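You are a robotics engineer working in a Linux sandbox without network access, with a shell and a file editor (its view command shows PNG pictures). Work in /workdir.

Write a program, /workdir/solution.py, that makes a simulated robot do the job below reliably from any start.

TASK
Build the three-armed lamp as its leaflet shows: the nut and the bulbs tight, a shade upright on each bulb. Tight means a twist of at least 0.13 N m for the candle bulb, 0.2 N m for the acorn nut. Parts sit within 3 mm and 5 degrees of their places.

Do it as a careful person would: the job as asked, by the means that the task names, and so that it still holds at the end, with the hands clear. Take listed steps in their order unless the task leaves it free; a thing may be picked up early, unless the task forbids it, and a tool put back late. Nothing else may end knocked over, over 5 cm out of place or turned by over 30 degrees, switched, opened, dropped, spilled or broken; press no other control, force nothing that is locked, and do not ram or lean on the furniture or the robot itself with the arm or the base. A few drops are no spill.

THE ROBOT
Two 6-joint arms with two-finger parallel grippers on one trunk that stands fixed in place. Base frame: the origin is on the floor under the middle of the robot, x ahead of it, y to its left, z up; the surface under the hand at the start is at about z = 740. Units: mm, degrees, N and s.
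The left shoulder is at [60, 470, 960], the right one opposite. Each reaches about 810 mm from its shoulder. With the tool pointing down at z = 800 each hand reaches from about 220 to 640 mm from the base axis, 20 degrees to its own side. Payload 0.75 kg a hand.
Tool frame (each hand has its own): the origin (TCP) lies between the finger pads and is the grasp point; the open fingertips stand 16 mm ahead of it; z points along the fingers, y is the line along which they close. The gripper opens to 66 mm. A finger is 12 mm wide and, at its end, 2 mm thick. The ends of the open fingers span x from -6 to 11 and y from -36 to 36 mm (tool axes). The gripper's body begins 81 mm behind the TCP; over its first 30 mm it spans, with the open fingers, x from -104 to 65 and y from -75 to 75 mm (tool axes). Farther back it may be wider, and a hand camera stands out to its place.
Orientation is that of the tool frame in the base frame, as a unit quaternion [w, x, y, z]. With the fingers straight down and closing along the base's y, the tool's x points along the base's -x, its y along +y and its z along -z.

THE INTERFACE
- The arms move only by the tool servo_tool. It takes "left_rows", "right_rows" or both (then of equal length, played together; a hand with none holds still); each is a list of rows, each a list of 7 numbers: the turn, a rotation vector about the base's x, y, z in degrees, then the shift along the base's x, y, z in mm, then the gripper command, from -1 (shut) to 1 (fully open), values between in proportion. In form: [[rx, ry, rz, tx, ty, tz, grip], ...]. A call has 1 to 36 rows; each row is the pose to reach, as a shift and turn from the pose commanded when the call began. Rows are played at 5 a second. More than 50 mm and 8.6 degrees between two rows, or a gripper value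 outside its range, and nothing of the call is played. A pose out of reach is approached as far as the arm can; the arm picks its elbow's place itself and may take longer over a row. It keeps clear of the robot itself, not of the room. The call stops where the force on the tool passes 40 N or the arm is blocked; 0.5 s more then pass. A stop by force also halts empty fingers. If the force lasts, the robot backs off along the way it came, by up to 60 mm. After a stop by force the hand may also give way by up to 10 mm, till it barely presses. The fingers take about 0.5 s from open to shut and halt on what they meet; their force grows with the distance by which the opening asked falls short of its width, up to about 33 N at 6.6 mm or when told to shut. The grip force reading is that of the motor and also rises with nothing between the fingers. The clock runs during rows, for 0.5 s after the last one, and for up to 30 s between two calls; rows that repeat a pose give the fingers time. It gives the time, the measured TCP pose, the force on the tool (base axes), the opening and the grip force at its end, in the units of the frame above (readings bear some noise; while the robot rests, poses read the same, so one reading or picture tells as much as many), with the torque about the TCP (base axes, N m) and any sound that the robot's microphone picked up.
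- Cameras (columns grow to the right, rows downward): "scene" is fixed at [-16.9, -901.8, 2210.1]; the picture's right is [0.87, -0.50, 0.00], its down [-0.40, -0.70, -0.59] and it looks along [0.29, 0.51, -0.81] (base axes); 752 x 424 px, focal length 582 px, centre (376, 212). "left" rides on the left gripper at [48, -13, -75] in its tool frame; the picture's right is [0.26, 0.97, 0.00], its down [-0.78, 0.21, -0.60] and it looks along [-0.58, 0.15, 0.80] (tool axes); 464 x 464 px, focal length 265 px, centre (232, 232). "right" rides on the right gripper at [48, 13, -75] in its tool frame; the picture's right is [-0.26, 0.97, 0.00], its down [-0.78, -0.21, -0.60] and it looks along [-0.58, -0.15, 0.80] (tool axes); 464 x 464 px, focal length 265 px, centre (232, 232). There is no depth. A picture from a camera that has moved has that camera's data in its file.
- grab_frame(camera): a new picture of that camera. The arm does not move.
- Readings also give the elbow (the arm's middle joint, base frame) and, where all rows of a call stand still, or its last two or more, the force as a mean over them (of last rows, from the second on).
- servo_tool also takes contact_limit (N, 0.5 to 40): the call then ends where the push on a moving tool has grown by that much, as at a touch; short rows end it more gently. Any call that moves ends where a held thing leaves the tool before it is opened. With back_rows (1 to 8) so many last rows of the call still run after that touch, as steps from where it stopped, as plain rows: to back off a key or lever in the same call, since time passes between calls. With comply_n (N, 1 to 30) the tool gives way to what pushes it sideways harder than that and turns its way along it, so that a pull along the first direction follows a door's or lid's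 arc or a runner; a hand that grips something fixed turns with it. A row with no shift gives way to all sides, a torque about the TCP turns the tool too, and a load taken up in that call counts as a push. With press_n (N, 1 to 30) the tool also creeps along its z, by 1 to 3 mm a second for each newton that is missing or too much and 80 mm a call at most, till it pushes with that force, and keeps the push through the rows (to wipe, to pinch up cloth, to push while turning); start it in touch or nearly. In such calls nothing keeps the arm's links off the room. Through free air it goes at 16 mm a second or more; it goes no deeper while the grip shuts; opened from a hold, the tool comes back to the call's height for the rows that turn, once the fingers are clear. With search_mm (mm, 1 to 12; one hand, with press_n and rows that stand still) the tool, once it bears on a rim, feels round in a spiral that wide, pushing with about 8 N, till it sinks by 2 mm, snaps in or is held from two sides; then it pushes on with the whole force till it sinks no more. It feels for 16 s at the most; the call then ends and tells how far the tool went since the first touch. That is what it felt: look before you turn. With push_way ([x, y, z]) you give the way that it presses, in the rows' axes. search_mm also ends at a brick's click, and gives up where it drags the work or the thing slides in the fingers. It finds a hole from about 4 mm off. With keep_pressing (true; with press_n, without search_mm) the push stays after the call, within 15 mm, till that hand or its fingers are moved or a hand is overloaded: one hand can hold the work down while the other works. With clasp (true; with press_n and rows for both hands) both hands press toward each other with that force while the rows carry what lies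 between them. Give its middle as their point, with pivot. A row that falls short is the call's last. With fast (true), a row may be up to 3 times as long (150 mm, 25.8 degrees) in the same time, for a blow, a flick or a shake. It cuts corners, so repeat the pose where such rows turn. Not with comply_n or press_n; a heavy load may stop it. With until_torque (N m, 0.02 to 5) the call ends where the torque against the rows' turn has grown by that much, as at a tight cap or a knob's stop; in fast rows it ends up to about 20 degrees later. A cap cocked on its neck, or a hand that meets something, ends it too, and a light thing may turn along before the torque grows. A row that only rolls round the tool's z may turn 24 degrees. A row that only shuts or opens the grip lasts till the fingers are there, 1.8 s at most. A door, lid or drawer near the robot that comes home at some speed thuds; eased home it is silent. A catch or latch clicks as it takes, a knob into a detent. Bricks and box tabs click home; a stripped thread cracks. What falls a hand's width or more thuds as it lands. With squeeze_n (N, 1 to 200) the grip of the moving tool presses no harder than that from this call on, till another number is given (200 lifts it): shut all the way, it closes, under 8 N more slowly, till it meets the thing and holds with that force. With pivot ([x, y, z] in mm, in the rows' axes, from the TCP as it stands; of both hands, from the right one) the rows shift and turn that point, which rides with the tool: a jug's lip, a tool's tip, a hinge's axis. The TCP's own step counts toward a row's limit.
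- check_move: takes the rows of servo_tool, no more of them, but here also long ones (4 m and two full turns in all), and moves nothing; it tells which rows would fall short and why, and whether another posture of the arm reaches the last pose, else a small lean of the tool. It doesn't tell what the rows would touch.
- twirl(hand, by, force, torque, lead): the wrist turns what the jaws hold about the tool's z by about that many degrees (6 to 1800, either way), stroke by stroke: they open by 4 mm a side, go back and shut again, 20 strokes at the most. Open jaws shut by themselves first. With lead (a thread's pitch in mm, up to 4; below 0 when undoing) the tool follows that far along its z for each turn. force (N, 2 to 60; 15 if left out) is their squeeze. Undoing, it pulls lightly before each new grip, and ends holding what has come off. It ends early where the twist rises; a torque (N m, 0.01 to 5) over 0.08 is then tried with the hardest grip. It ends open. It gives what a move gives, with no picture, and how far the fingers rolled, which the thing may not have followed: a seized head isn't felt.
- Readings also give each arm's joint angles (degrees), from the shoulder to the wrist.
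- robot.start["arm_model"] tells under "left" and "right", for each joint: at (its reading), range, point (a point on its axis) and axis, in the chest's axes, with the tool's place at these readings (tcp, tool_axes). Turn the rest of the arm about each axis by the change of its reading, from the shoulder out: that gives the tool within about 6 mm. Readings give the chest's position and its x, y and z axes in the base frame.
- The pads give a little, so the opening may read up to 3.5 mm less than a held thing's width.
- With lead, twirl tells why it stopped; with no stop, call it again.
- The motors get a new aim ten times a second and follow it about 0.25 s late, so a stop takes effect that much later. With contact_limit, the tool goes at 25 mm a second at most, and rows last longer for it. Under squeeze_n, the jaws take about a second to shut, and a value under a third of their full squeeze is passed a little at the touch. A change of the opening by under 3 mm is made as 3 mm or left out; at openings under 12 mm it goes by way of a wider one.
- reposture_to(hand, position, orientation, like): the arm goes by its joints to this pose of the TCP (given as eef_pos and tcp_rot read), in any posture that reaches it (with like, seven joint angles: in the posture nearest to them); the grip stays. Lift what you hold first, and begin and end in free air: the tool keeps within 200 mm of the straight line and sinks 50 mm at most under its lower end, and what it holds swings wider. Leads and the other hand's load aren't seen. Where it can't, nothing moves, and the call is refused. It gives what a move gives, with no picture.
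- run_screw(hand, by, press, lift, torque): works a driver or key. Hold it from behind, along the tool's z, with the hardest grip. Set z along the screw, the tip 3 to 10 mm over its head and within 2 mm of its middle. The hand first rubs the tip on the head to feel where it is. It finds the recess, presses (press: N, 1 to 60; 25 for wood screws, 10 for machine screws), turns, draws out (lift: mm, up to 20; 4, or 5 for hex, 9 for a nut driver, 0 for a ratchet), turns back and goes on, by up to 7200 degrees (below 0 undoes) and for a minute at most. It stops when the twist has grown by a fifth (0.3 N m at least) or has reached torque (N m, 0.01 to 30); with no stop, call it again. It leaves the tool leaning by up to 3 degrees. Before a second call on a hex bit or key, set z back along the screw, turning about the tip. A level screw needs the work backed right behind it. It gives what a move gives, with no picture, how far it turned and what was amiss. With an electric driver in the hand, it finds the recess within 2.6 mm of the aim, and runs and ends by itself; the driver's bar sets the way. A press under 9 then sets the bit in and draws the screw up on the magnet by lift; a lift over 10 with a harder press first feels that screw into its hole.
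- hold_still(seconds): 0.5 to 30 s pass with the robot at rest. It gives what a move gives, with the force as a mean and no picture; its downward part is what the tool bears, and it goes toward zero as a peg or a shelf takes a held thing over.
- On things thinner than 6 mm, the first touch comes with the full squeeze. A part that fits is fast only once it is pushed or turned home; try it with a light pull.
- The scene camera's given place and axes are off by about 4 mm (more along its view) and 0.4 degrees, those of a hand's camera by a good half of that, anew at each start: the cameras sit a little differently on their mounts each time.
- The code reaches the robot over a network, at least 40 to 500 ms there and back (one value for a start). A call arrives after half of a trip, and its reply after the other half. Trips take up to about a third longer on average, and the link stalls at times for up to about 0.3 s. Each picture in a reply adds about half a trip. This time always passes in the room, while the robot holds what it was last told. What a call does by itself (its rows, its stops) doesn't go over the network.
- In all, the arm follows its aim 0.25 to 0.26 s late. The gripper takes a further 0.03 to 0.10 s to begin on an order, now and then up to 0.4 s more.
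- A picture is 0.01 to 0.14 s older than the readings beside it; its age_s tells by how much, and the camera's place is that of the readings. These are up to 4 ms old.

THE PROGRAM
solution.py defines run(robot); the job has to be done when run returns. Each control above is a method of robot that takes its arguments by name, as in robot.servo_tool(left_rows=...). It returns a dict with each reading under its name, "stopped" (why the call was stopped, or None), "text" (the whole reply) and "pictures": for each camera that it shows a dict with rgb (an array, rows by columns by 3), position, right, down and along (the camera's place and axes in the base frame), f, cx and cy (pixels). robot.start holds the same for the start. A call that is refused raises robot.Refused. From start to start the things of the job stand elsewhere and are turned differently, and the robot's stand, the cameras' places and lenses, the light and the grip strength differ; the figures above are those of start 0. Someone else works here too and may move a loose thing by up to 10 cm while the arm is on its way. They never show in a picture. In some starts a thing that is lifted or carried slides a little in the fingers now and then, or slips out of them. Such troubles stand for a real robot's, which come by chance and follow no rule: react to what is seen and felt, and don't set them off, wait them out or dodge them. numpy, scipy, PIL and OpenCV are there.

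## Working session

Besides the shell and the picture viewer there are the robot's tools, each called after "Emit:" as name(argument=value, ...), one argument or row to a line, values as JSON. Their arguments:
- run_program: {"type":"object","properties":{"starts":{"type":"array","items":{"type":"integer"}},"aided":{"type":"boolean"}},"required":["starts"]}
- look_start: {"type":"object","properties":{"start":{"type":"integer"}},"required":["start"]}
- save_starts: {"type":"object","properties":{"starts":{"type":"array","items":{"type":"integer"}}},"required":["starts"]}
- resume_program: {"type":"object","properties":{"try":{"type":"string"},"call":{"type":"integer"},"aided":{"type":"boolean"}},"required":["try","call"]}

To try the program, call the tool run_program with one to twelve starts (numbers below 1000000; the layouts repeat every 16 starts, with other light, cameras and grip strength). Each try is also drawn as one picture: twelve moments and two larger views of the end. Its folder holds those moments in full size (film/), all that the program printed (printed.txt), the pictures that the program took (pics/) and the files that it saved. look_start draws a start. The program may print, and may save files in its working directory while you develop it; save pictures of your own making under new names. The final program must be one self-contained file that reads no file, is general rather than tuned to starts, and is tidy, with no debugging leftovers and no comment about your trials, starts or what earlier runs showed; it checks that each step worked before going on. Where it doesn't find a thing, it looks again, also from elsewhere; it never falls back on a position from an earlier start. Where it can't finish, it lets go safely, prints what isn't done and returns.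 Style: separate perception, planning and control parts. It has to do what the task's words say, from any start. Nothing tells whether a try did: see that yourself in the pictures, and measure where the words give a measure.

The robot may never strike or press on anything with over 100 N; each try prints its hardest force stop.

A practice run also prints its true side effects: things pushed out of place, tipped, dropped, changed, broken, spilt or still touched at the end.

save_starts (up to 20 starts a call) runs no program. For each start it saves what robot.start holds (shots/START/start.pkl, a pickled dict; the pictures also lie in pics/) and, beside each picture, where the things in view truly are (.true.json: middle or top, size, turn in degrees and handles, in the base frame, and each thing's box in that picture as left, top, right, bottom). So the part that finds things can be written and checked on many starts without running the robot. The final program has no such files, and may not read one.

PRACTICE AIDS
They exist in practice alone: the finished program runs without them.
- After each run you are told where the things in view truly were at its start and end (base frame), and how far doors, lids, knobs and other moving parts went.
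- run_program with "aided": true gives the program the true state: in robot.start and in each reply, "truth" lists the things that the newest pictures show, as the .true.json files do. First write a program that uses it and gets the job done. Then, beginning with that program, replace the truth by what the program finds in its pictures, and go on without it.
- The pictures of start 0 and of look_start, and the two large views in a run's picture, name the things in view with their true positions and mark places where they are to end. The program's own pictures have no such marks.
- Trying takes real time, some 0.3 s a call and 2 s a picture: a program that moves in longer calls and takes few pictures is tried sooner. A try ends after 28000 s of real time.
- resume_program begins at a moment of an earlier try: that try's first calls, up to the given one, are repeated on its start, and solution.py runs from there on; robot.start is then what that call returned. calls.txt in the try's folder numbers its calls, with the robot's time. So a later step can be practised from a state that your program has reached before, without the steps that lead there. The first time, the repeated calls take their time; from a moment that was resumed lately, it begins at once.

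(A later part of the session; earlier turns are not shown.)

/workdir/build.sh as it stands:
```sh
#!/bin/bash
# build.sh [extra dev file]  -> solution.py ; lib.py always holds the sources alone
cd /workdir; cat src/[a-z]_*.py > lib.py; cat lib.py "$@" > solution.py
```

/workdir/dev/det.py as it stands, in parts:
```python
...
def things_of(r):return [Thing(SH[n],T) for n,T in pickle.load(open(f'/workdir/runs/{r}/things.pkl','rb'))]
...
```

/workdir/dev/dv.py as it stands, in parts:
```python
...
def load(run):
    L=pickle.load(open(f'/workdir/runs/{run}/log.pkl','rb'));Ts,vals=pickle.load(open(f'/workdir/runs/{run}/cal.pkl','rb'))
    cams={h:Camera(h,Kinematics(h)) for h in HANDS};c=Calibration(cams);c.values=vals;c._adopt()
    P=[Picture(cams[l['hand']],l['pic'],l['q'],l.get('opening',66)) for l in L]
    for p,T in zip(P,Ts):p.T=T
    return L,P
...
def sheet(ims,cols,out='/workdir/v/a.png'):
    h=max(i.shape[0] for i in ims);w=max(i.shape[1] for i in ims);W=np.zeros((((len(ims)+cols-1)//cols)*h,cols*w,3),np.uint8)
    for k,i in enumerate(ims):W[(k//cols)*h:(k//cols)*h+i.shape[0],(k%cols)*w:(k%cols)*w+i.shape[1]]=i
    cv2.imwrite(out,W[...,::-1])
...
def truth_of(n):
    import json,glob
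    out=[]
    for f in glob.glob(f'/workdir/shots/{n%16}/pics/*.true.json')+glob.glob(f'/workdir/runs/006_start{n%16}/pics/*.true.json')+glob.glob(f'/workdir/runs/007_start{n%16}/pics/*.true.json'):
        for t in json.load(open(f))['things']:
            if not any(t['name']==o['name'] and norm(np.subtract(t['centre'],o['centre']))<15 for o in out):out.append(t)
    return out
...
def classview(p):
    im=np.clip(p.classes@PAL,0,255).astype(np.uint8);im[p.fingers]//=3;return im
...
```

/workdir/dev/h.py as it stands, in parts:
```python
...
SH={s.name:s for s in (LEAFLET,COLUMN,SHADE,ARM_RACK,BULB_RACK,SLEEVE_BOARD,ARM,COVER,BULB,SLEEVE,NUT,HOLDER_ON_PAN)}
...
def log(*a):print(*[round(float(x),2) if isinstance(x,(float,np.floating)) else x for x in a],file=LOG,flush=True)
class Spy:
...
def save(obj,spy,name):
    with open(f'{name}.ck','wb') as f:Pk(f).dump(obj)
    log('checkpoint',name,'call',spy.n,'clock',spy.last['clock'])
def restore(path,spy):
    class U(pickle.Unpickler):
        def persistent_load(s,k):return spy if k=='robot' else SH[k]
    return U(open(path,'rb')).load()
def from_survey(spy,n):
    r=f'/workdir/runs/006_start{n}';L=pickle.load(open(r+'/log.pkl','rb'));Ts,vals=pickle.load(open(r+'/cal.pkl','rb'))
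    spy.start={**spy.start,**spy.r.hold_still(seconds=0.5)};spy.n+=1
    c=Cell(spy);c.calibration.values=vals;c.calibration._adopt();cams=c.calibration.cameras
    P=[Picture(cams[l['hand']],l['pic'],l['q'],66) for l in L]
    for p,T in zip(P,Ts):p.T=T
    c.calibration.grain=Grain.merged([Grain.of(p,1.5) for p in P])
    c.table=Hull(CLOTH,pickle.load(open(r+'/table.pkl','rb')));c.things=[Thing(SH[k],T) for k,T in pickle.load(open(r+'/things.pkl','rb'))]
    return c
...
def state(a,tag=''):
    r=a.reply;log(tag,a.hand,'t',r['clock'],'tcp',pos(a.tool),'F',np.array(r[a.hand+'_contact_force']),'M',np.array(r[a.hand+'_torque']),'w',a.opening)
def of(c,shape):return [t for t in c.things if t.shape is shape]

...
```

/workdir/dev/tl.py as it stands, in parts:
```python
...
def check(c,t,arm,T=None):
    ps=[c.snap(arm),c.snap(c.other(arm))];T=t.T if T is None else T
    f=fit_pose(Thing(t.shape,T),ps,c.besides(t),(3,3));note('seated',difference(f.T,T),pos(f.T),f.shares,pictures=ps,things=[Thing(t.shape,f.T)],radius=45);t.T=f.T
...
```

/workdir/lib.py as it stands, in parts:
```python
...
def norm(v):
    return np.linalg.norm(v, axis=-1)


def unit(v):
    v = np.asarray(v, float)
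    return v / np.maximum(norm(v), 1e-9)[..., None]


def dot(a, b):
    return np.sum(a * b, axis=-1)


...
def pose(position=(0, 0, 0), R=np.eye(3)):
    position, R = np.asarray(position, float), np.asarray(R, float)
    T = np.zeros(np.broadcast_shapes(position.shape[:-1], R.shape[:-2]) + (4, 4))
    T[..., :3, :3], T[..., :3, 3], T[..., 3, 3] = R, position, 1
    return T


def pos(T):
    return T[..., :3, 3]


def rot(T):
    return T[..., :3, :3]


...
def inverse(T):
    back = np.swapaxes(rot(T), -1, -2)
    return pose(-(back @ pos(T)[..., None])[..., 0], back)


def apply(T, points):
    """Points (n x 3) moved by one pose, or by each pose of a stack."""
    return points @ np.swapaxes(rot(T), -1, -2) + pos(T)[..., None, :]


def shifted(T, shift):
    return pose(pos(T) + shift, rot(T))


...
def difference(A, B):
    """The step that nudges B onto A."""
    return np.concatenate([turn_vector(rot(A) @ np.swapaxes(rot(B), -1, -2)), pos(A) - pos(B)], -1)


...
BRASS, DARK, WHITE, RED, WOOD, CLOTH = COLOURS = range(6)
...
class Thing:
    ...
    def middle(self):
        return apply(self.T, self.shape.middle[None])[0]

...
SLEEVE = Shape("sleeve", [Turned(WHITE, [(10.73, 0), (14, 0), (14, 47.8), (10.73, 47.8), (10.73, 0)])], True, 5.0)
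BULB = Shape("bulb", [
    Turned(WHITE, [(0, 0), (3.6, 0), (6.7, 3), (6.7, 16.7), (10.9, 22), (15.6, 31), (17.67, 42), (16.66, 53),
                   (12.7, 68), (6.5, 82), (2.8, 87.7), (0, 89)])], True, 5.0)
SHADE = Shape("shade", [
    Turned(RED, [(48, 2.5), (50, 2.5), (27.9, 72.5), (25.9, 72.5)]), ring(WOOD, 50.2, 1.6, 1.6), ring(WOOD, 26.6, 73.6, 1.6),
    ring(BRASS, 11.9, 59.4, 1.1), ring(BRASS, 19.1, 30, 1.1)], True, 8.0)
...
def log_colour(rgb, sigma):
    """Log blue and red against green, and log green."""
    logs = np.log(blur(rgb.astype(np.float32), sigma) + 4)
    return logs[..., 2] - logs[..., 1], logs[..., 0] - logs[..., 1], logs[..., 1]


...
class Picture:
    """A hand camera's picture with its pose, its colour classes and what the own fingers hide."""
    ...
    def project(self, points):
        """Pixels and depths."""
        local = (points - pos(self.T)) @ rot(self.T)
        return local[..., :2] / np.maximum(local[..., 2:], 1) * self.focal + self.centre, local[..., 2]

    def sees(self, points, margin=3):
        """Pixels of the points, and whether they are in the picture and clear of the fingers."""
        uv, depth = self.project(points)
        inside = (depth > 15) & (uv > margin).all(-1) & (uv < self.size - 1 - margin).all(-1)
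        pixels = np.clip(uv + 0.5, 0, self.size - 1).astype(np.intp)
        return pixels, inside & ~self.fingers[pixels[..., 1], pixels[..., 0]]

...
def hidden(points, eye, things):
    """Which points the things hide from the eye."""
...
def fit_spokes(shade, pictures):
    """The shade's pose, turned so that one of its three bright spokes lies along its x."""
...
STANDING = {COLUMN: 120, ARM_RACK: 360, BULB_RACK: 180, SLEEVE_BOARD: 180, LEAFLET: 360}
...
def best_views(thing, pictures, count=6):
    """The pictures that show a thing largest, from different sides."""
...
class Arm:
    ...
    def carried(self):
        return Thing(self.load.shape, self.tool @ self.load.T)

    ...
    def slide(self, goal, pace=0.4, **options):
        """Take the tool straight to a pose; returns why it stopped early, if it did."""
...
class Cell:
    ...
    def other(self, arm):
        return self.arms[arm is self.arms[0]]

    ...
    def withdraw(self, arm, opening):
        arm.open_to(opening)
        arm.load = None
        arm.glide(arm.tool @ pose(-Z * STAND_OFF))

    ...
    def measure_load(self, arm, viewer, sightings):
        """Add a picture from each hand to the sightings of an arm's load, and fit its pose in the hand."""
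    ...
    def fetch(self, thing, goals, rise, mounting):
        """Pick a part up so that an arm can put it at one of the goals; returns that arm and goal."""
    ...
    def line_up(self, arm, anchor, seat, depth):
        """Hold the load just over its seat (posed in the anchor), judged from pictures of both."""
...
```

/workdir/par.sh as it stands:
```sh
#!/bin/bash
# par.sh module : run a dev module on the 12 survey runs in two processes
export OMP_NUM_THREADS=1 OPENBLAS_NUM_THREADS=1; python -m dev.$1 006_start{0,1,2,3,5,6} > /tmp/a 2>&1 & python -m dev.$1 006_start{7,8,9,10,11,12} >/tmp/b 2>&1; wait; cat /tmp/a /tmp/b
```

View /workdir/start0/pics/000_scene.png

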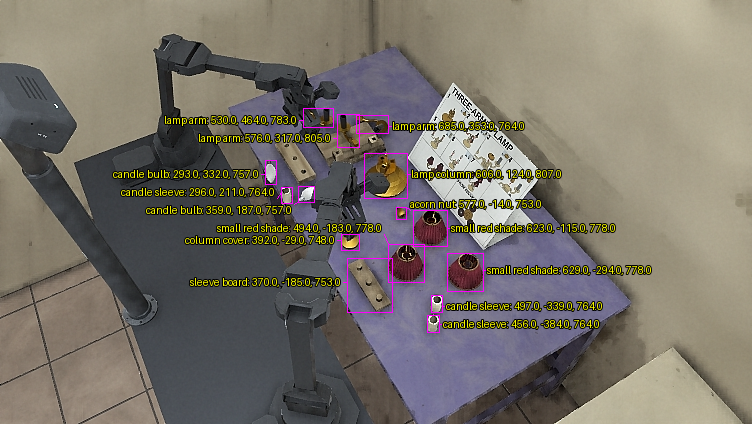

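```bash
cd /workdir && ls v runs shots/5 shots/5/pics; cat dev/dv.py; cat shots/5/pics/*scene.true.json | head -c 5000; nproc; free -m
```

```text
runs:
002_start0
003_start4
004_start4
005_start4
005_start8
006_start0
006_start1
006_start10
006_start11
006_start12
006_start2
006_start3
006_start5
006_start6
006_start7
006_start8
006_start9
007_start5
008_start5
008_start8
009_start5
010_start5
011_start5
012_start5
013_start5
014_start5
015_start5
016_start5
017_start5
018_start5
019_start5
020_start5

shots/5:
pics
start.pkl

shots/5/pics:
000_left.json
000_left.png
000_left.true.json
000_right.json
000_right.png
000_right.true.json
000_scene.json
000_scene.png
000_scene.true.json

v:
a.png
b.png
left.png
right.png
import sys;sys.path.insert(0,'/workdir')
from lib import *
import lib,pickle,time
from scipy.spatial import cKDTree
np.set_printoptions(precision=2,suppress=True,linewidth=170)
def load(run):
    L=pickle.load(open(f'/workdir/runs/{run}/log.pkl','rb'));Ts,vals=pickle.load(open(f'/workdir/runs/{run}/cal.pkl','rb'))
    cams={h:Camera(h,Kinematics(h)) for h in HANDS};c=Calibration(cams);c.values=vals;c._adopt()
    P=[Picture(cams[l['hand']],l['pic'],l['q'],l.get('opening',66)) for l in L]
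    for p,T in zip(P,Ts):p.T=T
    return L,P
def plane(p,T,x0,x1,z0,z1,s=4,grid=10):
    xs=np.arange(x0,x1,1/s);zs=np.arange(z1,z0,-1/s);xx,zz=np.meshgrid(xs,zs)
    uv=p.project(apply(T,np.stack([xx,0*xx,zz],-1).reshape(-1,3)))[0].reshape(*xx.shape,2).astype(np.float32)
    im=cv2.remap(p.rgb,uv[...,0],uv[...,1],cv2.INTER_CUBIC)
    for x in range(int(np.ceil(x0/grid))*grid,int(x1),grid):
        im[::4,int((x-x0)*s)]=(0,255,255);cv2.putText(im,str(x),(int((x-x0)*s)-6,10),0,0.35,(0,255,0))
    for z in range(int(np.floor(z1/grid))*grid,int(z0),-grid):
        im[int((z1-z)*s),::4]=(0,255,255);cv2.putText(im,str(z),(0,int((z1-z)*s)+4),0,0.35,(0,255,0))
    return im
def facing(p,c):
    d=unit((np.array(c)-pos(p.T))*[1,1,0]);return pose(c,frame(Z,d))
def sheet(ims,cols,out='/workdir/v/a.png'):
    h=max(i.shape[0] for i in ims);w=max(i.shape[1] for i in ims);W=np.zeros((((len(ims)+cols-1)//cols)*h,cols*w,3),np.uint8)
    for k,i in enumerate(ims):W[(k//cols)*h:(k//cols)*h+i.shape[0],(k%cols)*w:(k%cols)*w+i.shape[1]]=i
    cv2.imwrite(out,W[...,::-1])
def overlay(p,things,size=400,focus=None,radius=None,others=(),label=''):
    focus=things[0].middle if focus is None else focus;radius=radius or things[0].shape.radius
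    c,d=p.project(np.array(focus));h=np.clip(radius/max(d,20)*p.focal*1.1,15,232);s=-size/2/h
    M=np.array([[s,0,size/2-s*c[0]],[0,s,size/2-s*c[1]]]);im=cv2.warpAffine(p.rgb,M,(size,size),flags=cv2.INTER_CUBIC)
    for t in things:
        S=Sighting(t,p,[o for o in [*things,*others] if o is not t])
        if len(S.points)<2:continue
        S.search(t.T,2);r=S.residuals(t.T)[0];ok=(abs(r)<1)&(S.strength>0.4)
        for (u,v),k in zip(p.project(apply(t.T,S.points))[0]*s+M[:,2],ok):cv2.circle(im,(int(u*8),int(v*8)),9,(0,255,0) if k else (255,0,0),-1,cv2.LINE_AA,3)
    cv2.putText(im,label,(2,12),0,0.45,(255,255,0))
    return im
def fit_shape(make,par,insts,reaches=(5,3,2,1.5,1.5),sig=3.0,fixed=()):
    """insts: list of [T, pictures, slack6]"""
    names=[k for k in par if k not in fixed];p0=dict(par);n=len(names)
    for reach in reaches:
        sh=make(**par);var=[make(**{**par,k:par[k]+0.01}) for k in names];N=n+6*len(insts)
        rows=[]
        for a,(T,pics,slack) in enumerate(insts):
            for p in pics:
                S=Sighting(Thing(sh,T),p)
                if len(S.points)<6:continue
                S.search(T,reach);r,gr,pts=S.residuals(T);J=np.zeros((len(r),N))
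                J[:,n+6*a:n+6*a+6]=np.einsum('ni,nij->nj',gr,motion_jacobian(pts-pos(T)))
                eye=apply(inverse(T),pos(p.T)[None])[0];gap=max(1.5,4.5*norm(eye-sh.middle)/p.focal)
                for k,v in enumerate(var):
                    q=v.edges(eye,gap)[0];d,i=cKDTree(q).query(S.points);dv=(q[i]-S.points)*(d<0.1)[:,None]/0.01
                    J[:,k]=dot(gr,dv@rot(T).T)
                rows.append((J,r,S.strength))
        J,r,st=(np.concatenate(x) for x in zip(*rows));x=np.zeros(N)
        pw=np.r_[np.full(n,sig**-2.),np.concatenate([np.array(i[2],float)**-2 for i in insts])]
        off=np.r_[[par[k]-p0[k] for k in names],np.zeros(N-n)]
        for it in range(6):
            e=r+J@x;w=st/((reach/3.5)**2+e**2)/4;H=J.T@(J*w[:,None])+np.diag(pw);x=x-np.linalg.solve(H,J.T@(w*e)+pw*(x+off))
        for k,name in enumerate(names):par[name]+=x[k]
        for a,i in enumerate(insts):i[0]=nudged(i[0],x[n+6*a:n+6*a+6])
    sd=np.sqrt(np.diag(np.linalg.inv(H)))
    print(', '.join(f'{k}={par[k]:.2f}({s:.2f})' for k,s in zip(names,sd)),'inl',round(float(np.mean((abs(e)<1)*st)),2))
    for i in insts:print('  ',pos(i[0]),turn_vector(rot(i[0])))
    return make(**par)
import inspect
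defs=lambda f:{k:float(v.default) for k,v in inspect.signature(f).parameters.items()}
def near_pics(P,c,dmax=230,n=12):
    o=[(norm(pos(p.T)-c),i) for i,p in enumerate(P) if p.sees(np.array([c],float),40)[1][0] and norm(pos(p.T)-c)<dmax]
    return [i for d,i in sorted(o)[:n]]
def truth_of(n):
    import json,glob
    out=[]
    for f in glob.glob(f'/workdir/shots/{n%16}/pics/*.true.json')+glob.glob(f'/workdir/runs/006_start{n%16}/pics/*.true.json')+glob.glob(f'/workdir/runs/007_start{n%16}/pics/*.true.json'):
        for t in json.load(open(f))['things']:
            if not any(t['name']==o['name'] and norm(np.subtract(t['centre'],o['centre']))<15 for o in out):out.append(t)
    return out
PAL=np.array([[255,200,0],[0,0,255],[255,255,255],[255,0,0],[140,90,40],[0,90,0]],np.float32)
def classview(p):
    im=np.clip(p.classes@PAL,0,255).astype(np.uint8);im[p.fingers]//=3;return im
def plan_map(things,table=None,s=0.55,label='',extra=()):
    W,H=int(1150*s),int(640*s);im=np.full((H,W,3),60,np.uint8)
    px=lambda p:np.stack([(620-p[...,1])*s,(800-p[...,0])*s],-1).astype(np.int32)
    if table is not None:cv2.fillConvexPoly(im,cv2.convexHull(px(table.hull.points)),(70,70,120))
    for y in(470,-470):cv2.circle(im,tuple(map(int,px(np.array([60,y])))),int(555*s),(0,130,0),1)
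    for x in range(200,800,100):cv2.line(im,(0,int((800-x)*s)),(8,int((800-x)*s)),(255,255,0));cv2.putText(im,str(x),(10,int((800-x)*s)+4),0,0.3,(255,255,0))
    for t in sorted(things,key=lambda t:t.middle[2]):
        for q,m in zip(px(apply(t.T,t.shape.points)),t.shape.materials):cv2.circle(im,tuple(map(int,q)),2 if t.shape.radius>75 and t.shape is not ARM else 1,tuple(map(float,PAL[m])),-1)
    for t in extra:
        for q in px(apply(t.T,t.shape.points)):cv2.circle(im,tuple(map(int,q)),0,(0,255,255),-1)
    cv2.putText(im,label,(2,12),0,0.45,(255,255,0));return im
{"time_s": 0.0, "things": [{"name": "lamp column", "centre": [466.0, 77.0, 807.0], "size": [140.0, 140.0, 133.0], "yaw": 178.0, "tilt": 0, "foot_top_z": [740.0, 873.0], "box": [360, 193, 409, 245]}, {"name": "lamp arm", "centre": [508.0, 343.0, 805.0], "size": [120.0, 46.0, 89.0], "yaw": 70.0, "tilt": 1, "foot_top_z": [759.0, 850.0], "box": [303, 264, 345, 302]}, {"name": "candle sleeve", "centre": [390.0, -324.0, 764.0], "size": [28.0, 27.0, 48.0], "yaw": 154.0, "tilt": 0, "foot_top_z": [740.0, 788.0], "box": [446, 137, 456, 153]}, {"name": "small red shade", "centre": [609.0, -153.0, 778.0], "size": [104.0, 104.0, 75.0], "yaw": 13.0, "tilt": 0, "foot_top_z": [740.0, 815.0], "box": [357, 140, 388, 174]}, {"name": "lamp arm", "centre": [570.0, 320.0, 805.0], "size": [120.0, 46.0, 89.0], "yaw": 70.0, "tilt": 1, "foot_top_z": [759.0, 851.0], "box": [286, 249, 328, 284]}, {"name": "candle sleeve", "centre": [617.0, 20.0, 764.0], "size": [28.0, 27.0, 48.0], "yaw": 120.0, "tilt": 0, "foot_top_z": [740.0, 788.0], "box": [341, 182, 351, 200]}, {"name": "small red shade", "centre": [682.0, -345.0, 778.0], "size": [104.0, 104.0, 75.0], "yaw": -16.0, "tilt": 0, "foot_top_z": [740.0, 815.0], "box": [362, 104, 390, 135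]}, {"name": "lamp arm", "centre": [415.0, 491.0, 783.0], "size": [120.0, 46.0, 89.0], "yaw": -160.0, "tilt": 4, "foot_top_z": [735.0, 832.0], "box": [301, 347, 358, 371]}, {"name": "candle sleeve", "centre": [569.0, -274.0, 764.0], "size": [28.0, 27.0, 48.0], "yaw": -145.0, "tilt": 0, "foot_top_z": [740.0, 788.0], "box": [393, 132, 402, 148]}, {"name": "small red shade", "centre": [480.0, -250.0, 778.0], "size": [104.0, 104.0, 75.0], "yaw": -90.0, "tilt": 0, "foot_top_z": [740.0, 815.0], "box": [404, 134, 434, 167]}, {"name": "column cover", "centre": [443.0, -146.0, 748.0], "size": [52.0, 49.0, 16.0], "yaw": 130.0, "tilt": 0, "foot_top_z": [740.0, 756.0], "box": [410, 171, 427, 185]}, {"name": "candle bulb", "centre": [363.0, 193.0, 757.0], "size": [35.0, 35.0, 90.0], "yaw": -79.0, "tilt": 103, "foot_top_z": [725.0, 789.0], "box": [389, 257, 418, 274]}, {"name": "candle bulb", "centre": [316.0, 305.0, 757.0], "size": [35.0, 35.0, 90.0], "yaw": -125.0, "tilt": 103, "foot_top_z": [725.0, 789.0], "box": [397, 293, 411, 325]}, {"name": "candle bulb", "centre": [627.0, 161.0, 757.0], "size": [35.0, 35.0, 90.0], "yaw": -66.0, "tilt": 103, "foot_top_z": [725.0, 789.0], "box": [307, 218, 334, 230]}, {"name": "acorn nut", "centre": [446.0, -68.0, 753.0], "size": [26.0, 26.0, 36.0], "yaw": -37.0, "tilt": 90, "foot_top_z": [740.0, 766.0], "box": [405, 188, 415, 198]}, {"name": "sleeve board", "centre": [370.0, -185.0, 753.0], "size": [170.0, 50.0, 26.0], "yaw": -90.0, "tilt": 0, "foot_top_z": [740.0, 766.0], "box": [428, 157, 456, 197]}]}2
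               total        used        free      shared  buff/cache   available
Mem:            3984         297        3752          13         117        3687
Swap:              0           0           0
```

```bash
cd /workdir && cat > dev/t4.py <<'EOF'
@guarded
def run(robot):
    spy=Spy(robot,490);c=restore('/workdir/runs/020_start5/c.ck',spy);t=[b for b in of(c,BULB) if b.T[2,3]>800][0];a=c.arms[0]
    c.withdraw(a,52);t.T=shifted(t.T,-Z*7.5);check(c,t,a)
    r='/workdir/runs/006_start5';L=pickle.load(open(r+'/log.pkl','rb'));Ts,vals=pickle.load(open(r+'/cal.pkl','rb'))
    P=[Picture(c.calibration.cameras[l['hand']],l['pic'],l['q'],66) for l in L]
    for p,T in zip(P,Ts):p.T=T
    for s in of(c,SHADE):s.T=fit_spokes(s,best_views(s,P));log(s.middle)
    del P
    s=min(of(c,SHADE),key=lambda s:s.middle[0]);t.T=pose(pos(t.T))
    save(c,spy,'a')
    arm,goal=c.fetch(s,shifted(t.T,Z*13)[None],98,True);state(arm,'lifted');save(c,spy,'b')
    seat=c.line_up(arm,t,inverse(t.T)@goal,76);save(c,spy,'c')
    for h in (45,25,15,10,6,3,0,-3):
        arm.slide(shifted(seat,Z*h)@inverse(arm.load.T),0.15);state(arm,f'h{h}');log('   err',difference(arm.carried.T,seat))
        if h in (25,6,0):c.measure_load(arm,c.other(arm),[])
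    save(c,spy,'d')
    s=arm.carried;c.things.append(s);c.withdraw(arm,16);check(c,s,arm);log(difference(s.T,seat),pos(s.T)-pos(t.T));save(c,spy,'e')
EOF
./build.sh dev/h.py dev/tl.py dev/t4.py
```

```text
(no output)
```

Emit:
resume_program(
  try="020_start5",
  call=490,
)

```text
start 5: the program ran to its end; ended at 887 s after 47 calls; force stops 0; side effects: none; picture: runs/021_start5/film.png
truly, at the start (base frame, mm): lamp column middle [466.0, 77.0, 807.0], turned 178.0 degrees; lamp arm middle [508.0, 343.0, 805.0], turned 70.0 degrees; candle sleeve middle [390.0, -324.0, 764.0], turned 154.0 degrees; small red shade middle [609.0, -153.0, 778.0], turned 13.0 degrees; lamp arm middle [570.0, 320.0, 805.0], turned 70.0 degrees; candle sleeve middle [617.0, 20.0, 764.0], turned 120.0 degrees; small red shade middle [682.0, -345.0, 778.0], turned -16.0 degrees; lamp arm middle [415.0, 491.0, 783.0], turned -160.0 degrees; candle sleeve middle [569.0, -274.0, 764.0], turned -145.0 degrees; small red shade middle [480.0, -250.0, 778.0], turned -90.0 degrees; column cover middle [443.0, -146.0, 748.0], turned 130.0 degrees; candle bulb middle [363.0, 193.0, 757.0], turned -79.0 degrees; candle bulb middle [316.0, 305.0, 757.0], turned -125.0 degrees; candle bulb middle [627.0, 161.0, 757.0], turned -66.0 degrees; acorn nut middle [446.0, -68.0, 753.0], turned -37.0 degrees; sleeve board middle [370.0, -185.0, 753.0], turned -90.0 degrees
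truly, at the end (base frame, mm): lamp column middle [363.0, 26.0, 807.0], turned -176.0 degrees; lamp arm middle [424.0, 66.0, 846.0], turned 33.0 degrees; candle sleeve middle [264.0, 75.0, 867.0], turned 150.0 degrees; small red shade middle [609.0, -153.0, 778.0], turned 13.0 degrees; lamp arm middle [298.0, 59.0, 847.0], turned 153.0 degrees; small red shade middle [682.0, -345.0, 778.0], turned -16.0 degrees; lamp arm middle [367.0, -47.0, 846.0], turned -87.0 degrees; small red shade middle [455.0, 87.0, 927.0], turned -101.0 degrees; column cover middle [363.0, 27.0, 857.0], turned 143.0 degrees; candle bulb middle [455.0, 86.0, 918.0], turned 111.0 degrees; candle bulb middle [316.0, 305.0, 757.0], turned -125.0 degrees; candle bulb middle [627.0, 161.0, 757.0], turned -66.0 degrees; acorn nut middle [363.0, 26.0, 883.0], turned 177.0 degrees; bulb rack middle [385.0, 340.0, 751.0], turned -90.0 degrees; arm rack middle [564.0, 315.0, 767.0], turned 69.0 degrees; sleeve board middle [370.0, -185.0, 753.0], turned -90.0 degrees
```

```bash
cd /workdir && cat runs/021_start5/log.txt | cut -c1-330; ls runs/021_start5
```

```text
seated [-0.51  0.15  0.01 -0.53 -0.21 -1.34] [452.65  84.87 875.78] [0.95 0.75]
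[ 476.68 -249.97  777.86]
[ 606.31 -152.83  779.18]
[ 679.23 -345.56  778.45]
checkpoint a call 494 clock 817.2
fetch shade [ 476.68 -249.97  777.86] right -0.4 width 6.5 lean 46.91 tilt 46.45 [np.float64(0.5955732593235621), np.float64(-1.0678009448890577)]
confirm shade [-0.49  0.15 -0.13  0.13 -0.48  0.27] 0.59 0.8 [-0.17 -0.09  0.11  0.05 -0.01 -0.24]
shut 0.96 [ 0.16 -0.42  0.22  0.99  1.84  0.66] width 6.5 5.6
lifted right t 835.8 tcp [ 495.84 -259.06  862.12] F [-0.2  0.  -3.2] M [-0.05 -0.05 -0.05] w 5.2
checkpoint b call 502 clock 835.8
   call 503 reposture_to {'hand': 'left', 'position': [454.2044878174595, 79.38228537723694, 978.5649976368919], 'orientation': [0.006276820907340654, -0.07224624502801205, 0.997366749541454, -0.000805299797637585], 'like': [44.80289593194141, 45.679482122714695, 0.0, 33.811985457349245, -0.3921355610041748, 99.7270983935855, 52
load shade [-1.98 -0.7  -2.13  0.79  2.36 -0.25] [0.13 0.25] [ 79 322] reg [array([-0.06,  0.  , -0.03,  0.48,  0.47, -0.59]), array([ 0.06, -0.02,  0.03,  0.15,  0.22, -0.13])]
anchor [ 0.06 -0.06 -0.    0.5   0.75 -0.35] [0.   0.74] [ 0 69]
lined 0.4 [  0.06  -0.11  -0.1    0.03  -0.07 -80.48]
load shade [-1.81 -0.51 -1.8   2.18  1.84  0.02] [0.23 0.27 0.23 0.24] [ 97 322  97 330] reg [array([-0.05, -0.01, -0.03,  0.37,  0.19, -0.6 ]), array([ 0.01, -0.06,  0.05, -0.02,  0.15, -0.18])]
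anchor [ 0.07 -0.06 -0.   -0.13  0.46  0.14] [0.   0.65] [ 0 64]
lined 0.62 [  0.06   0.07  -0.11   0.11   0.64 -82.23]
checkpoint c call 519 clock 864.9
h45 right t 867.7 tcp [ 478.57   75.74 1001.25] F [7.8 8.9 1.3] M [-0.09  0.07 -0.02] w 4.8
   err [-0.41  0.27 -0.36  0.35 -1.53 39.52]
h25 right t 869.5 tcp [481.5   74.18 987.48] F [7.1 6.6 2.2] M [-0.16  0.06  0.05] w 4.8
   err [ 0.   -0.1  -0.69  3.8  -2.43 25.67]
load shade [ 8.32  4.76  4.14  5.51 -9.63  4.03] [0.5  0.46] [108 320] reg [array([-0.07, -0.06, -0.04, -0.03,  0.23, -0.5 ]), array([ 0.05, -0.01,  0.02,  0.3 , -0.12, -0.21])]
h15 right t 873.4 tcp [473.74  74.   979.73] F [5.6 5.3 0.2] M [ 0.05 -0.03 -0.02] w 4.8
   err [ 0.26  0.4   0.45 -1.88 -0.15 12.75]
h10 right t 874.8 tcp [473.31  74.51 979.12] F [-0.1 -1.2 -0.1] M [ 0.   -0.01  0.01] w 4.8
   err [-0.22 -0.16  0.06 -1.47 -0.13 11.82]
h6 right t 876.4 tcp [474.    74.18 976.33] F [-0.3 -0.6  1.2] M [-0.06  0.01  0.03] w 4.8
   err [-0.1  -0.27  0.31 -0.68 -0.4   9.  ]
load shade [ 3.78  1.23 -2.65 -0.04 -1.01  1.2 ] [0.53 0.47] [107 335] reg [array([-0.06, -0.02,  0.  ,  0.23, -0.25,  0.07]), array([ 0.03, -0.02,  0.05,  0.03,  0.18,  0.03])]
h3 right t 879.6 tcp [473.48  72.33 968.59] F [4.9 4.6 0. ] M [-0.04 -0.01  0.15] w 4.8
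   err [-0.02  0.12 -0.07  0.36  0.52 -0.14]
h0 right t 881.0 tcp [473.37  72.14 968.69] F [ 2.6  2.1 -0.7] M [ 0.11 -0.06  0.03] w 4.8
   err [-0.06  0.19 -0.13  0.18  0.29 -0.02]
load shade [ 0.41  0.57 -0.62  0.33  0.01 -0.89] [0.65 0.49] [104 309] reg [array([-0.04,  0.01, -0.06,  0.2 , -0.04, -0.28]), array([ 0.02, -0.02,  0.03,  0.3 ,  0.09,  0.01])]
h-3 right t 883.1 tcp [473.92  72.69 967.87] F [ 0.  -1.5  2.3] M [ 0.04 -0.01  0.12] w 4.8
   err [ 0.38 -0.47  0.3   1.07  1.   -0.11]
checkpoint d call 533 clock 883.1
seated [ 1.93 -0.04 -2.13 -0.32  1.11  0.26] [453.08  88.81 889.47] [0.54 0.55]
[ 2.3  -0.52 -1.84  0.75  2.11  0.15] [ 0.06  2.73 13.9 ]
checkpoint e call 537 clock 886.3
a.ck
b.ck
c.ck
calls.pkl
calls.txt
d.ck
e.ck
film
film.png
log.txt
pics
printed.txt
sheet0.jpg
sheet1.jpg
solution.py
```

View /workdir/runs/021_start5/sheet1.jpg

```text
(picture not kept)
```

View /workdir/runs/021_start5/sheet0.jpg

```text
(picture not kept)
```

```bash
cd /workdir
time ./par.sh det
```

```text
0 3/18s [715. -33. 741.] col: 0.89 sha: 0.62 0.60 0.60 arm: 0.75 bul: 0.93 sle: 0.90 arm: 0.74 0.73 0.71 cov: 0.95 bul: 0.88 0.86 MISSING sle: 0.69 0.43/122! MISSING nut: 0.76
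1 3/19s [721. -47. 740.] col: 0.85 sha: 0.62 0.61 0.57 arm: 0.69 bul: 0.89 sle: 0.90 arm: 0.70 0.65 MISSING cov: 0.92 bul: 0.82 0.80 0.78 sle: 0.77 0.71 0.68 nut: 0.81
2 3/18s [649.  13. 741.] col: 0.85 sha: 0.59 0.58 0.55 arm: 0.60 bul: 0.87 sle: 0.92 arm: 0.70 0.41/55! MISSING cov: 0.91 bul: 0.82 0.81 0.79 sle: 0.84 0.79 0.69 nut: 0.48
3 2/12s [754.  59. 741.] col: 0.88 sha: 0.63 0.62 0.60 arm: 0.80 bul: 0.93 sle: 0.90 arm: 0.75 0.65 0.65 cov: 0.93 bul: 0.91 0.81 0.79 sle: 0.87 0.71 MISSING nut: 0.76/389!
5 3/15s [730.  79. 741.] col: 0.82 sha: 0.54 0.53 0.52 arm: 0.68 bul: 0.93 sle: 0.84 arm: 0.78 0.75 0.72 cov: 0.84 bul: 0.80 0.77 0.73 sle: 0.77 0.72 0.66 nut: 0.64/194!
6 2/18s [747. 109. 740.] col: 0.92 sha: 0.63 0.60/13! 0.58 arm: 0.75 bul: 0.94 sle: 0.91 arm: 0.77 0.76 0.74 cov: 0.96 bul: 0.89 0.88 0.80 sle: 0.88 0.78 MISSING nut: 0.52
7 3/17s [751.   9. 741.] col: 0.83 sha: 0.49 0.48 0.48 arm: 0.79 bul: 0.92 sle: 0.73 arm: 0.69 0.68 0.67 cov: 0.83 bul: 0.85 0.81 0.61 sle: 0.79 0.76 MISSING nut: MISSING
8 3/19s [697. 104. 741.] col: 0.81 sha: 0.56 0.55 0.53 arm: 0.58 bul: 0.82 sle: 0.91 arm: 0.69 0.67 0.66 cov: 0.90 bul: 0.84 0.82 0.75 sle: 0.77 0.70 0.68 nut: 0.70
9 3/16s [681.  27. 741.] col: 0.84 sha: 0.59 0.55 0.54 arm: 0.68 bul: 0.82 sle: 0.91 arm: 0.71 0.69 0.65 cov: 0.94 bul: 0.82 0.79 0.72 sle: 0.81 0.79 0.76 nut: 0.53
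10 2/16s [732. 139. 740.] col: 0.84 sha: 0.50/13! 0.50 0.48 arm: 0.79 bul: 0.91 sle: 0.86 arm: 0.63 0.61 0.53 cov: 0.37/257! bul: 0.78 0.77 0.73 sle: 0.84 0.72 0.69 nut: 0.55/96!
11 2/15s [710. 122. 741.] col: 0.83 sha: 0.54 0.54 0.53 arm: 0.69 bul: 0.82 sle: 0.85 arm: 0.73 0.65 0.61 cov: 0.92 bul: 0.82 0.76 0.39 sle: 0.82 0.80 0.70 nut: 0.79
12 2/18s [655.   3. 742.] col: 0.79 sha: 0.51 0.48 0.47 arm: 0.57 bul: 0.84 sle: 0.89 arm: 0.73 0.68 0.68 cov: 0.88 bul: 0.84 0.79 0.77 sle: 0.73 0.72 0.64 nut: 0.73
real	1m43.258s
user	3m15.487s
sys	0m7.415s
```

```bash
cd /workdir && cat > dev/miss.py <<'EOF'
from dev.det import *
ims=[]
for r in sys.argv[1:]:
    n=int(r);r=f'006_start{n}';L,P=load(r);th=things_of(r);tr=truth_of(n)
    print(n,{k:sum(t['name']==v for t in tr) for k,v in NAMES.items()})
    for t in tr:
        k=[a for a,b in NAMES.items() if b==t['name']]
        if not k:continue
        d=min([norm(x.middle-t['centre']) for x in th if x.shape.name==k[0]],default=999)
        if d>15:
            print('  miss',t['name'],t['centre'],t['tilt'])
            c=np.array(t['centre']);o=sorted([p for p in P if p.sees(c[None],8)[1][0]],key=lambda p:norm(pos(p.T)-c))
            print('    ',[int(norm(pos(p.T)-c)) for p in o]);row=[]
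            for p in (o+o[-1:]*4)[:4]:
                uv,dep=p.project(c);h=SH[k[0]].radius*1.5/dep*p.focal;s=-95/h;M=np.array([[s,0,95-s*uv[0]],[0,s,95-s*uv[1]]])
                row+=[cv2.warpAffine(i,M,(190,190),flags=cv2.INTER_CUBIC) for i in (p.rgb,classview(p))]
            cv2.putText(row[0],f'{n} {k[0]}',(2,12),0,0.45,(255,255,0));ims+=row
sheet(ims,8)
EOF
python -m dev.miss 0 1 2 3 5 6
```

```text
0 {'column': 1, 'arm': 3, 'cover': 1, 'nut': 1, 'sleeve': 3, 'bulb': 3, 'shade': 3}
  miss candle sleeve [296.0, 211.0, 764.0] 0
     [304, 342, 407, 429, 487, 504]
  miss candle sleeve [456.0, -384.0, 764.0] 0
     [356, 404, 409, 425]
  miss candle bulb [293.0, 332.0, 757.0] 96
     [353, 375, 473, 524, 603]
1 {'column': 1, 'arm': 3, 'cover': 1, 'nut': 1, 'sleeve': 3, 'bulb': 3, 'shade': 3}
  miss lamp arm [759.0, 443.0, 756.0] 105
     [411, 514, 624]
2 {'column': 1, 'arm': 3, 'cover': 1, 'nut': 1, 'sleeve': 3, 'bulb': 3, 'shade': 3}
  miss lamp arm [391.0, 282.0, 805.0] 1
     [312, 355, 369, 387]
  miss lamp arm [489.0, 397.0, 763.0] 123
     [353, 399, 422, 437, 439]
3 {'column': 1, 'arm': 3, 'cover': 1, 'nut': 1, 'sleeve': 3, 'bulb': 3, 'shade': 3}
  miss candle sleeve [300.0, -165.0, 764.0] 0
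     [302, 344, 426, 471, 472, 504]
  miss acorn nut [529.0, 199.0, 753.0] 90
     [370, 396, 516, 522, 644, 844]
5 {'column': 1, 'arm': 3, 'cover': 1, 'nut': 1, 'sleeve': 3, 'bulb': 3, 'shade': 3}
  miss acorn nut [446.0, -68.0, 753.0] 90
     [382, 411, 440, 523, 560, 571, 614, 621, 734]
6 {'column': 1, 'arm': 3, 'cover': 1, 'nut': 1, 'sleeve': 3, 'bulb': 3, 'shade': 3}
  miss candle sleeve [459.0, 215.0, 764.0] 0
     [358, 392, 440, 511]
```

View /workdir/v/a.png

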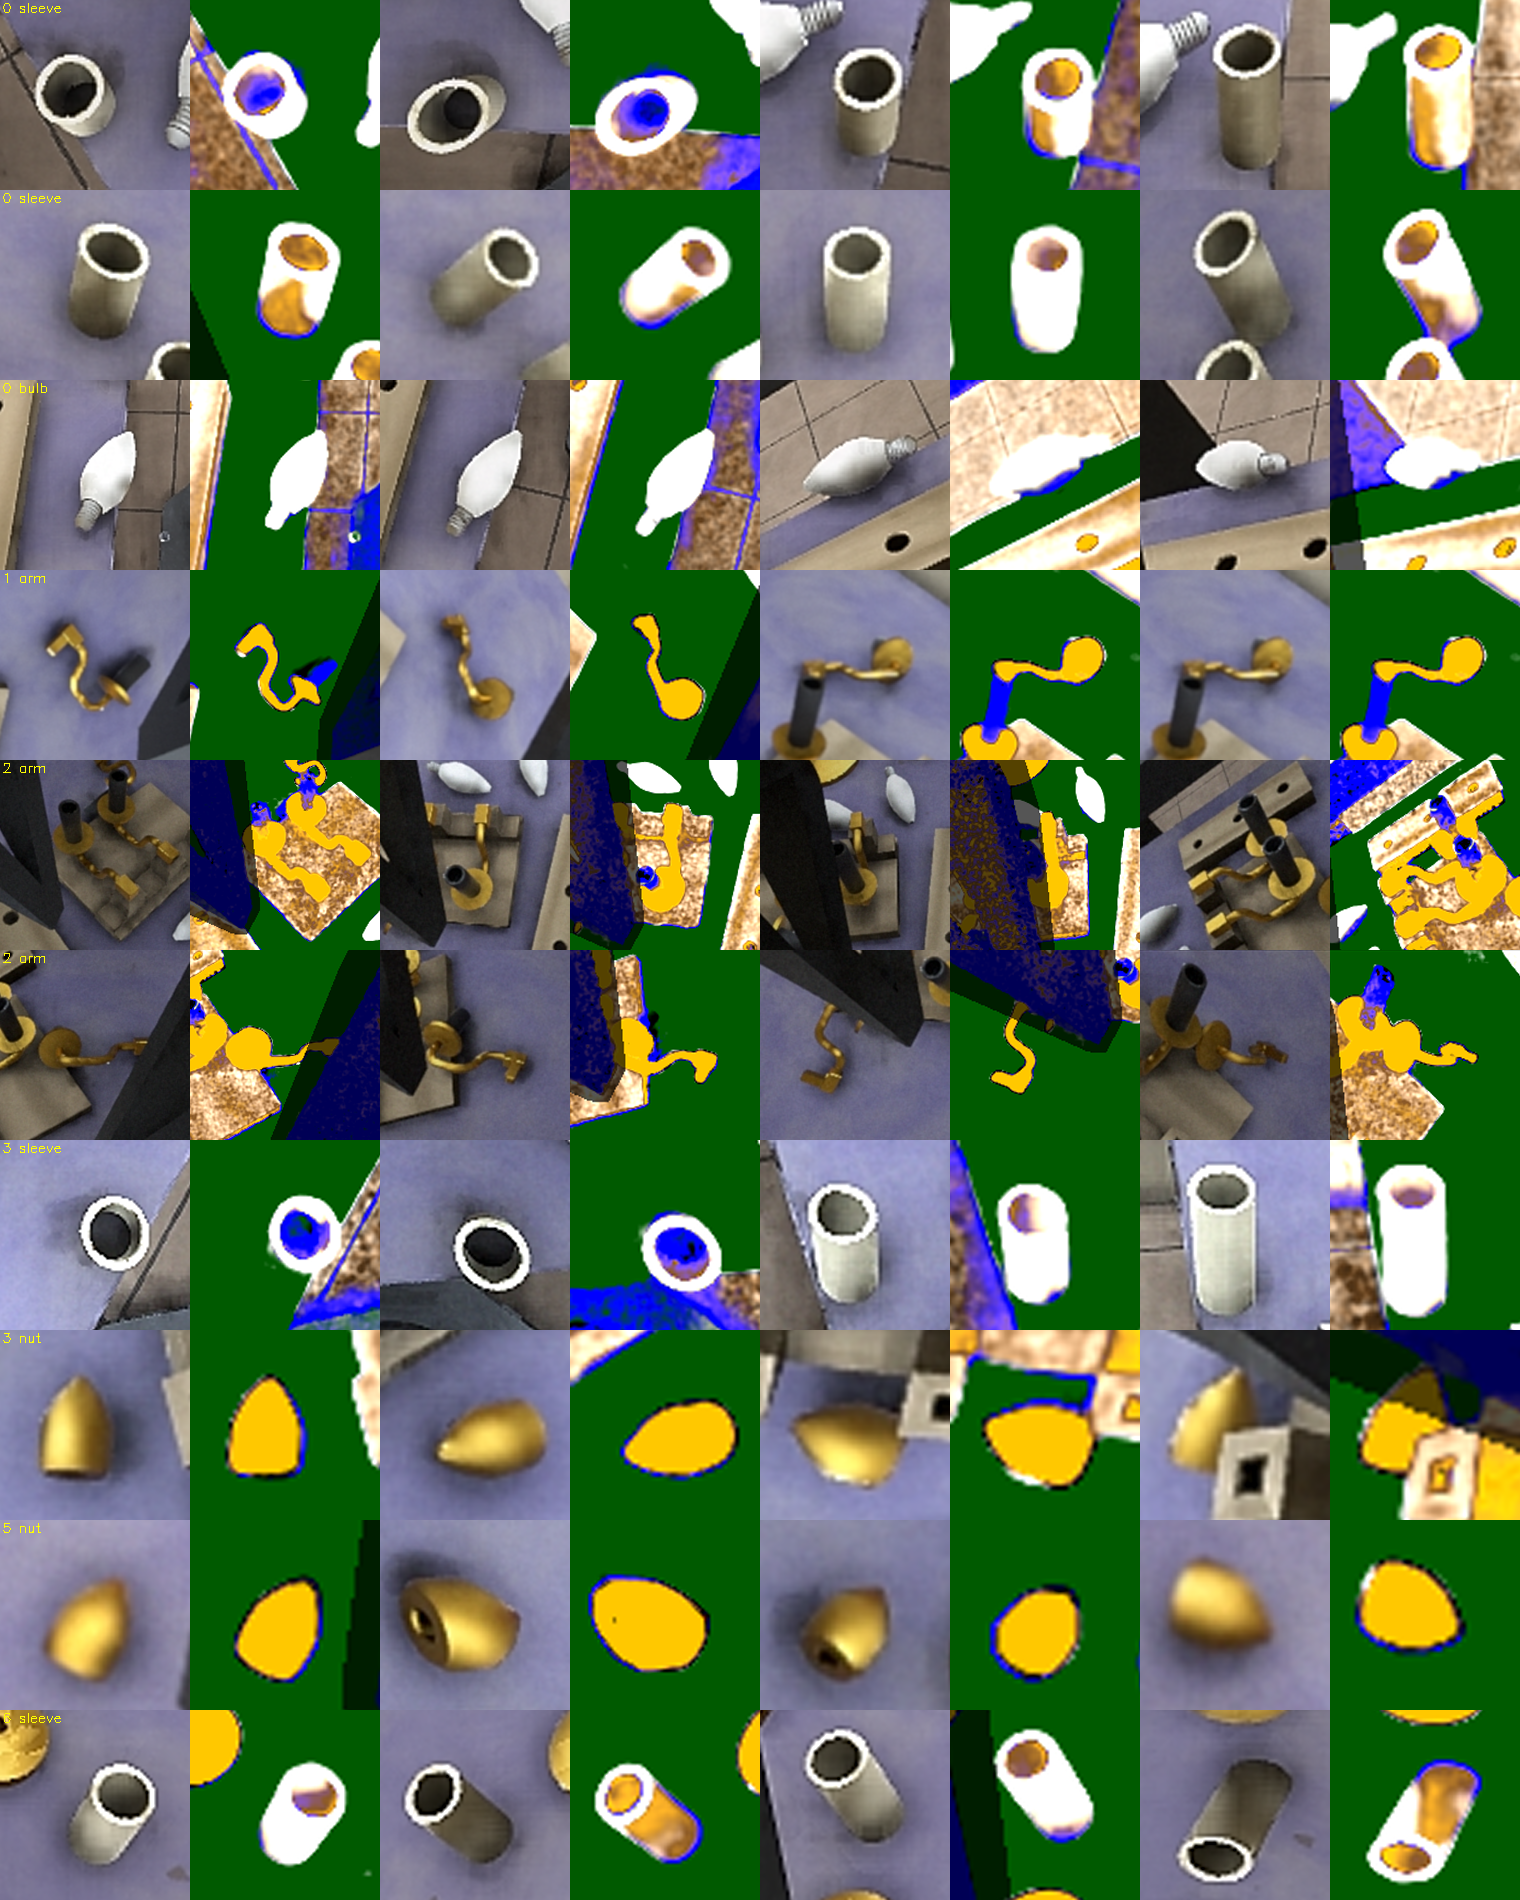

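```bash
cd /workdir && cat > dev/cs2.py <<'EOF'
from dev.det import *
rows=[]
KEYS=['cloth','brass','dark','bulb','sleeve','red','wood','leaflet']
for n in (0,1,2,3,5,6,7,8,9,10,11,12):
    r=f'006_start{n}';L,P=load(r);th=things_of(r);tr=truth_of(n)
    th=[t for t in th if t.shape in STANDING or min(norm(t.middle-x['centre']) for x in tr if x['name']==NAMES[t.shape.name])<14]
    for ip,p in enumerate(P):
        f=np.stack(log_colour(p.rgb,0.8),-1);tab=np.median(p.camera.colours,0)
        for t in th:
            pts=apply(t.T,t.shape.points);nr=t.shape.normals@rot(t.T).T;px,seen=p.sees(pts)
            seen&=(dot(unit(pos(p.T)-pts),nr)>0.6)&(norm(pts-pos(p.T))<480)
            if t.shape is SLEEVE:seen&=(norm(t.shape.points[:,:2])>13.5)&(abs(t.shape.points[:,2]-24)<19)
            if t.shape is SHADE:seen&=(t.shape.materials==RED)&(t.shape.normals[:,2]>0)
            if not seen.any():continue
            seen[seen]=~hidden(pts[seen],pos(p.T),th)
            for (u,v),m in zip(px[seen],t.shape.materials[seen]):
                k={BRASS:1,DARK:2,RED:5,WOOD:6}.get(m) or {'bulb':3,'sleeve':4,'leaflet':7}[t.shape.name]
                rows.append([n,ip,k,*f[v,u],*tab])
        pts=np.stack(np.meshgrid(np.arange(320,620,25),np.arange(-450,450,25),740.),-1).reshape(-1,3);px,seen=p.sees(pts);seen&=norm(pts-pos(p.T))<480
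        seen[seen]=~hidden(pts[seen]+Z,pos(p.T),th)
        for u,v in px[seen]:rows.append([n,ip,0,*f[v,u],*tab])
np.save('dev/cs2.npy',np.array(rows))
EOF
python -m dev.cs2; cat > dev/cs3.py <<'EOF'
from dev.dv import *
R=np.load('dev/cs2.npy');KEYS=['cloth','brass','dark','bulb','sleeve','red','wood','leaflet']
COL=[(0,160,0),(255,200,0),(60,60,255),(255,255,255),(0,255,255),(255,0,0),(170,100,40),(255,0,255)]
R=R[np.random.default_rng(0).permutation(len(R))];F=R[:,3:6]-R[:,6:9]
for k,name in enumerate(KEYS):
    m=R[:,2]==k;print(name,m.sum(),*[np.percentile(F[m,j],[5,25,50,75,95]) for j in range(3)])
for n in np.unique(R[:,0]):
  print(int(n),*[np.median(R[(R[:,0]==n)&(R[:,1]%2==h),6:9],0) for h in(0,1)],*[np.median(F[(R[:,0]==n)&(R[:,2]==k)],0) for k in (1,3,4,6)])
ims=[]
for a,b,ra,rb in((0,1,(-2,0.3),(-0.4,1.1)),(0,2,(-2,0.3),(-2.2,1.2)),(1,2,(-0.4,1.1),(-2.2,1.2))):
    im=np.zeros((640,520,3),np.uint8)
    for k in range(7):
        pass
    idx=np.concatenate([np.nonzero(R[:,2]==k)[0][:2500] for k in range(7)]);idx=np.random.default_rng(1).permutation(idx)
    for i in idx:cv2.circle(im,(int((F[i,a]-ra[0])/(ra[1]-ra[0])*520),int(640-(F[i,b]-rb[0])/(rb[1]-rb[0])*640)),1,COL[int(R[i,2])],-1)
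    for v in np.arange(-2,1.3,0.2):
        x=int((v-ra[0])/(ra[1]-ra[0])*520);y=int(640-(v-rb[0])/(rb[1]-rb[0])*640);cv2.putText(im,f'{v:.1f}',(x-12,635),0,0.35,(255,255,255));cv2.putText(im,f'{v:.1f}',(0,y+4),0,0.35,(255,255,255))
    ims.append(im)
sheet(ims,3)
EOF
python -m dev.cs3
```

```text
cloth 12532 [-0.12 -0.03  0.    0.03  0.06] [-0.01 -0.    0.    0.01  0.05] [-0.5  -0.13 -0.01  0.06  0.15]
brass 12919 [-1.36 -1.17 -1.06 -0.9  -0.64] [0.01 0.13 0.18 0.23 0.32] [-0.64 -0.15  0.17  0.47  0.64]
dark 1564 [-0.76 -0.34 -0.22 -0.17 -0.12] [-0.07 -0.03  0.01  0.08  0.17] [-1.55 -1.24 -1.02 -0.71 -0.32]
bulb 4663 [-0.25 -0.23 -0.21 -0.2  -0.19] [-0.05 -0.05 -0.04 -0.03  0.  ] [-0.02  0.4   0.59  0.66  0.78]
sleeve 608 [-0.45 -0.39 -0.35 -0.33 -0.24] [-0.01  0.    0.01  0.03  0.06] [-0.57 -0.24  0.03  0.22  0.49]
red 4959 [-0.21 -0.06 -0.03 -0.01  0.02] [0.67 0.77 0.82 0.87 1.02] [-1.91 -1.44 -1.21 -1.03 -0.82]
wood 9332 [-0.52 -0.42 -0.4  -0.38 -0.36] [0.05 0.06 0.07 0.07 0.12] [-0.9  -0.05  0.13  0.25  0.38]
leaflet 487 [-0.29 -0.23 -0.22 -0.21 -0.13] [-0.05 -0.05 -0.04 -0.03  0.38] [-0.82  0.37  0.53  0.63  0.74]
0 [0.19 0.05 4.81] [0.18 0.04 4.92] [-1.06  0.19  0.1 ] [-0.2  -0.05  0.59] [-0.38  0.02 -0.06] [-0.4   0.06  0.14]
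1 [ 0.23 -0.    4.96] [ 0.27 -0.1   4.9 ] [-1.04  0.18  0.23] [-0.23 -0.02  0.57] [-0.36  0.02 -0.13] [-0.39  0.07  0.13]
2 [0.23 0.02 4.49] [0.21 0.04 4.79] [-1.1   0.18  0.19] [-0.22 -0.05  0.74] [-0.39  0.02 -0.08] [-0.42  0.07  0.11]
3 [ 0.23 -0.    4.91] [ 0.23 -0.01  5.06] [-1.02  0.18  0.17] [-0.22 -0.02  0.59] [-0.27  0.01  0.48] [-0.38  0.07  0.17]
5 [0.2  0.01 4.89] [0.19 0.05 5.01] [-1.03  0.17  0.21] [-0.21 -0.03  0.6 ] [-0.35  0.    0.04] [-0.4   0.07  0.1 ]
6 [0.2  0.04 4.79] [0.2  0.02 4.93] [-1.05  0.18  0.16] [-0.21 -0.04  0.6 ] [-0.33 -0.01  0.21] [-0.4   0.06  0.1 ]
7 [0.22 0.03 4.8 ] [0.2  0.05 4.9 ] [-1.04  0.18  0.12] [-0.2  -0.04  0.62] [-0.37  0.    0.19] [-0.39  0.06  0.2 ]
8 [0.24 0.01 4.78] [0.22 0.03 4.96] [-1.06  0.18  0.16] [-0.21 -0.04  0.56] [-0.36  0.02 -0.13] [-0.4   0.07  0.14]
9 [ 0.23 -0.01  4.78] [ 0.24 -0.03  5.05] [-1.06  0.18  0.13] [-0.22 -0.03  0.51] [-0.35  0.01 -0.13] [-0.39  0.07  0.13]
10 [0.21 0.03 4.96] [ 0.2  -0.    5.01] [-0.99  0.17  0.17] [-0.21 -0.03  0.54] [-0.34  0.01  0.02] [-0.39  0.07  0.13]
11 [0.21 0.   4.74] [0.21 0.01 4.84] [-1.08  0.18  0.19] [-0.21 -0.04  0.62] [-0.36  0.01 -0.01] [-0.41  0.07  0.14]
12 [0.2  0.04 4.68] [0.2  0.03 4.83] [-1.08  0.18  0.21] [-0.21 -0.05  0.64] [-0.36  0.    0.06] [-0.41  0.07  0.07]
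```

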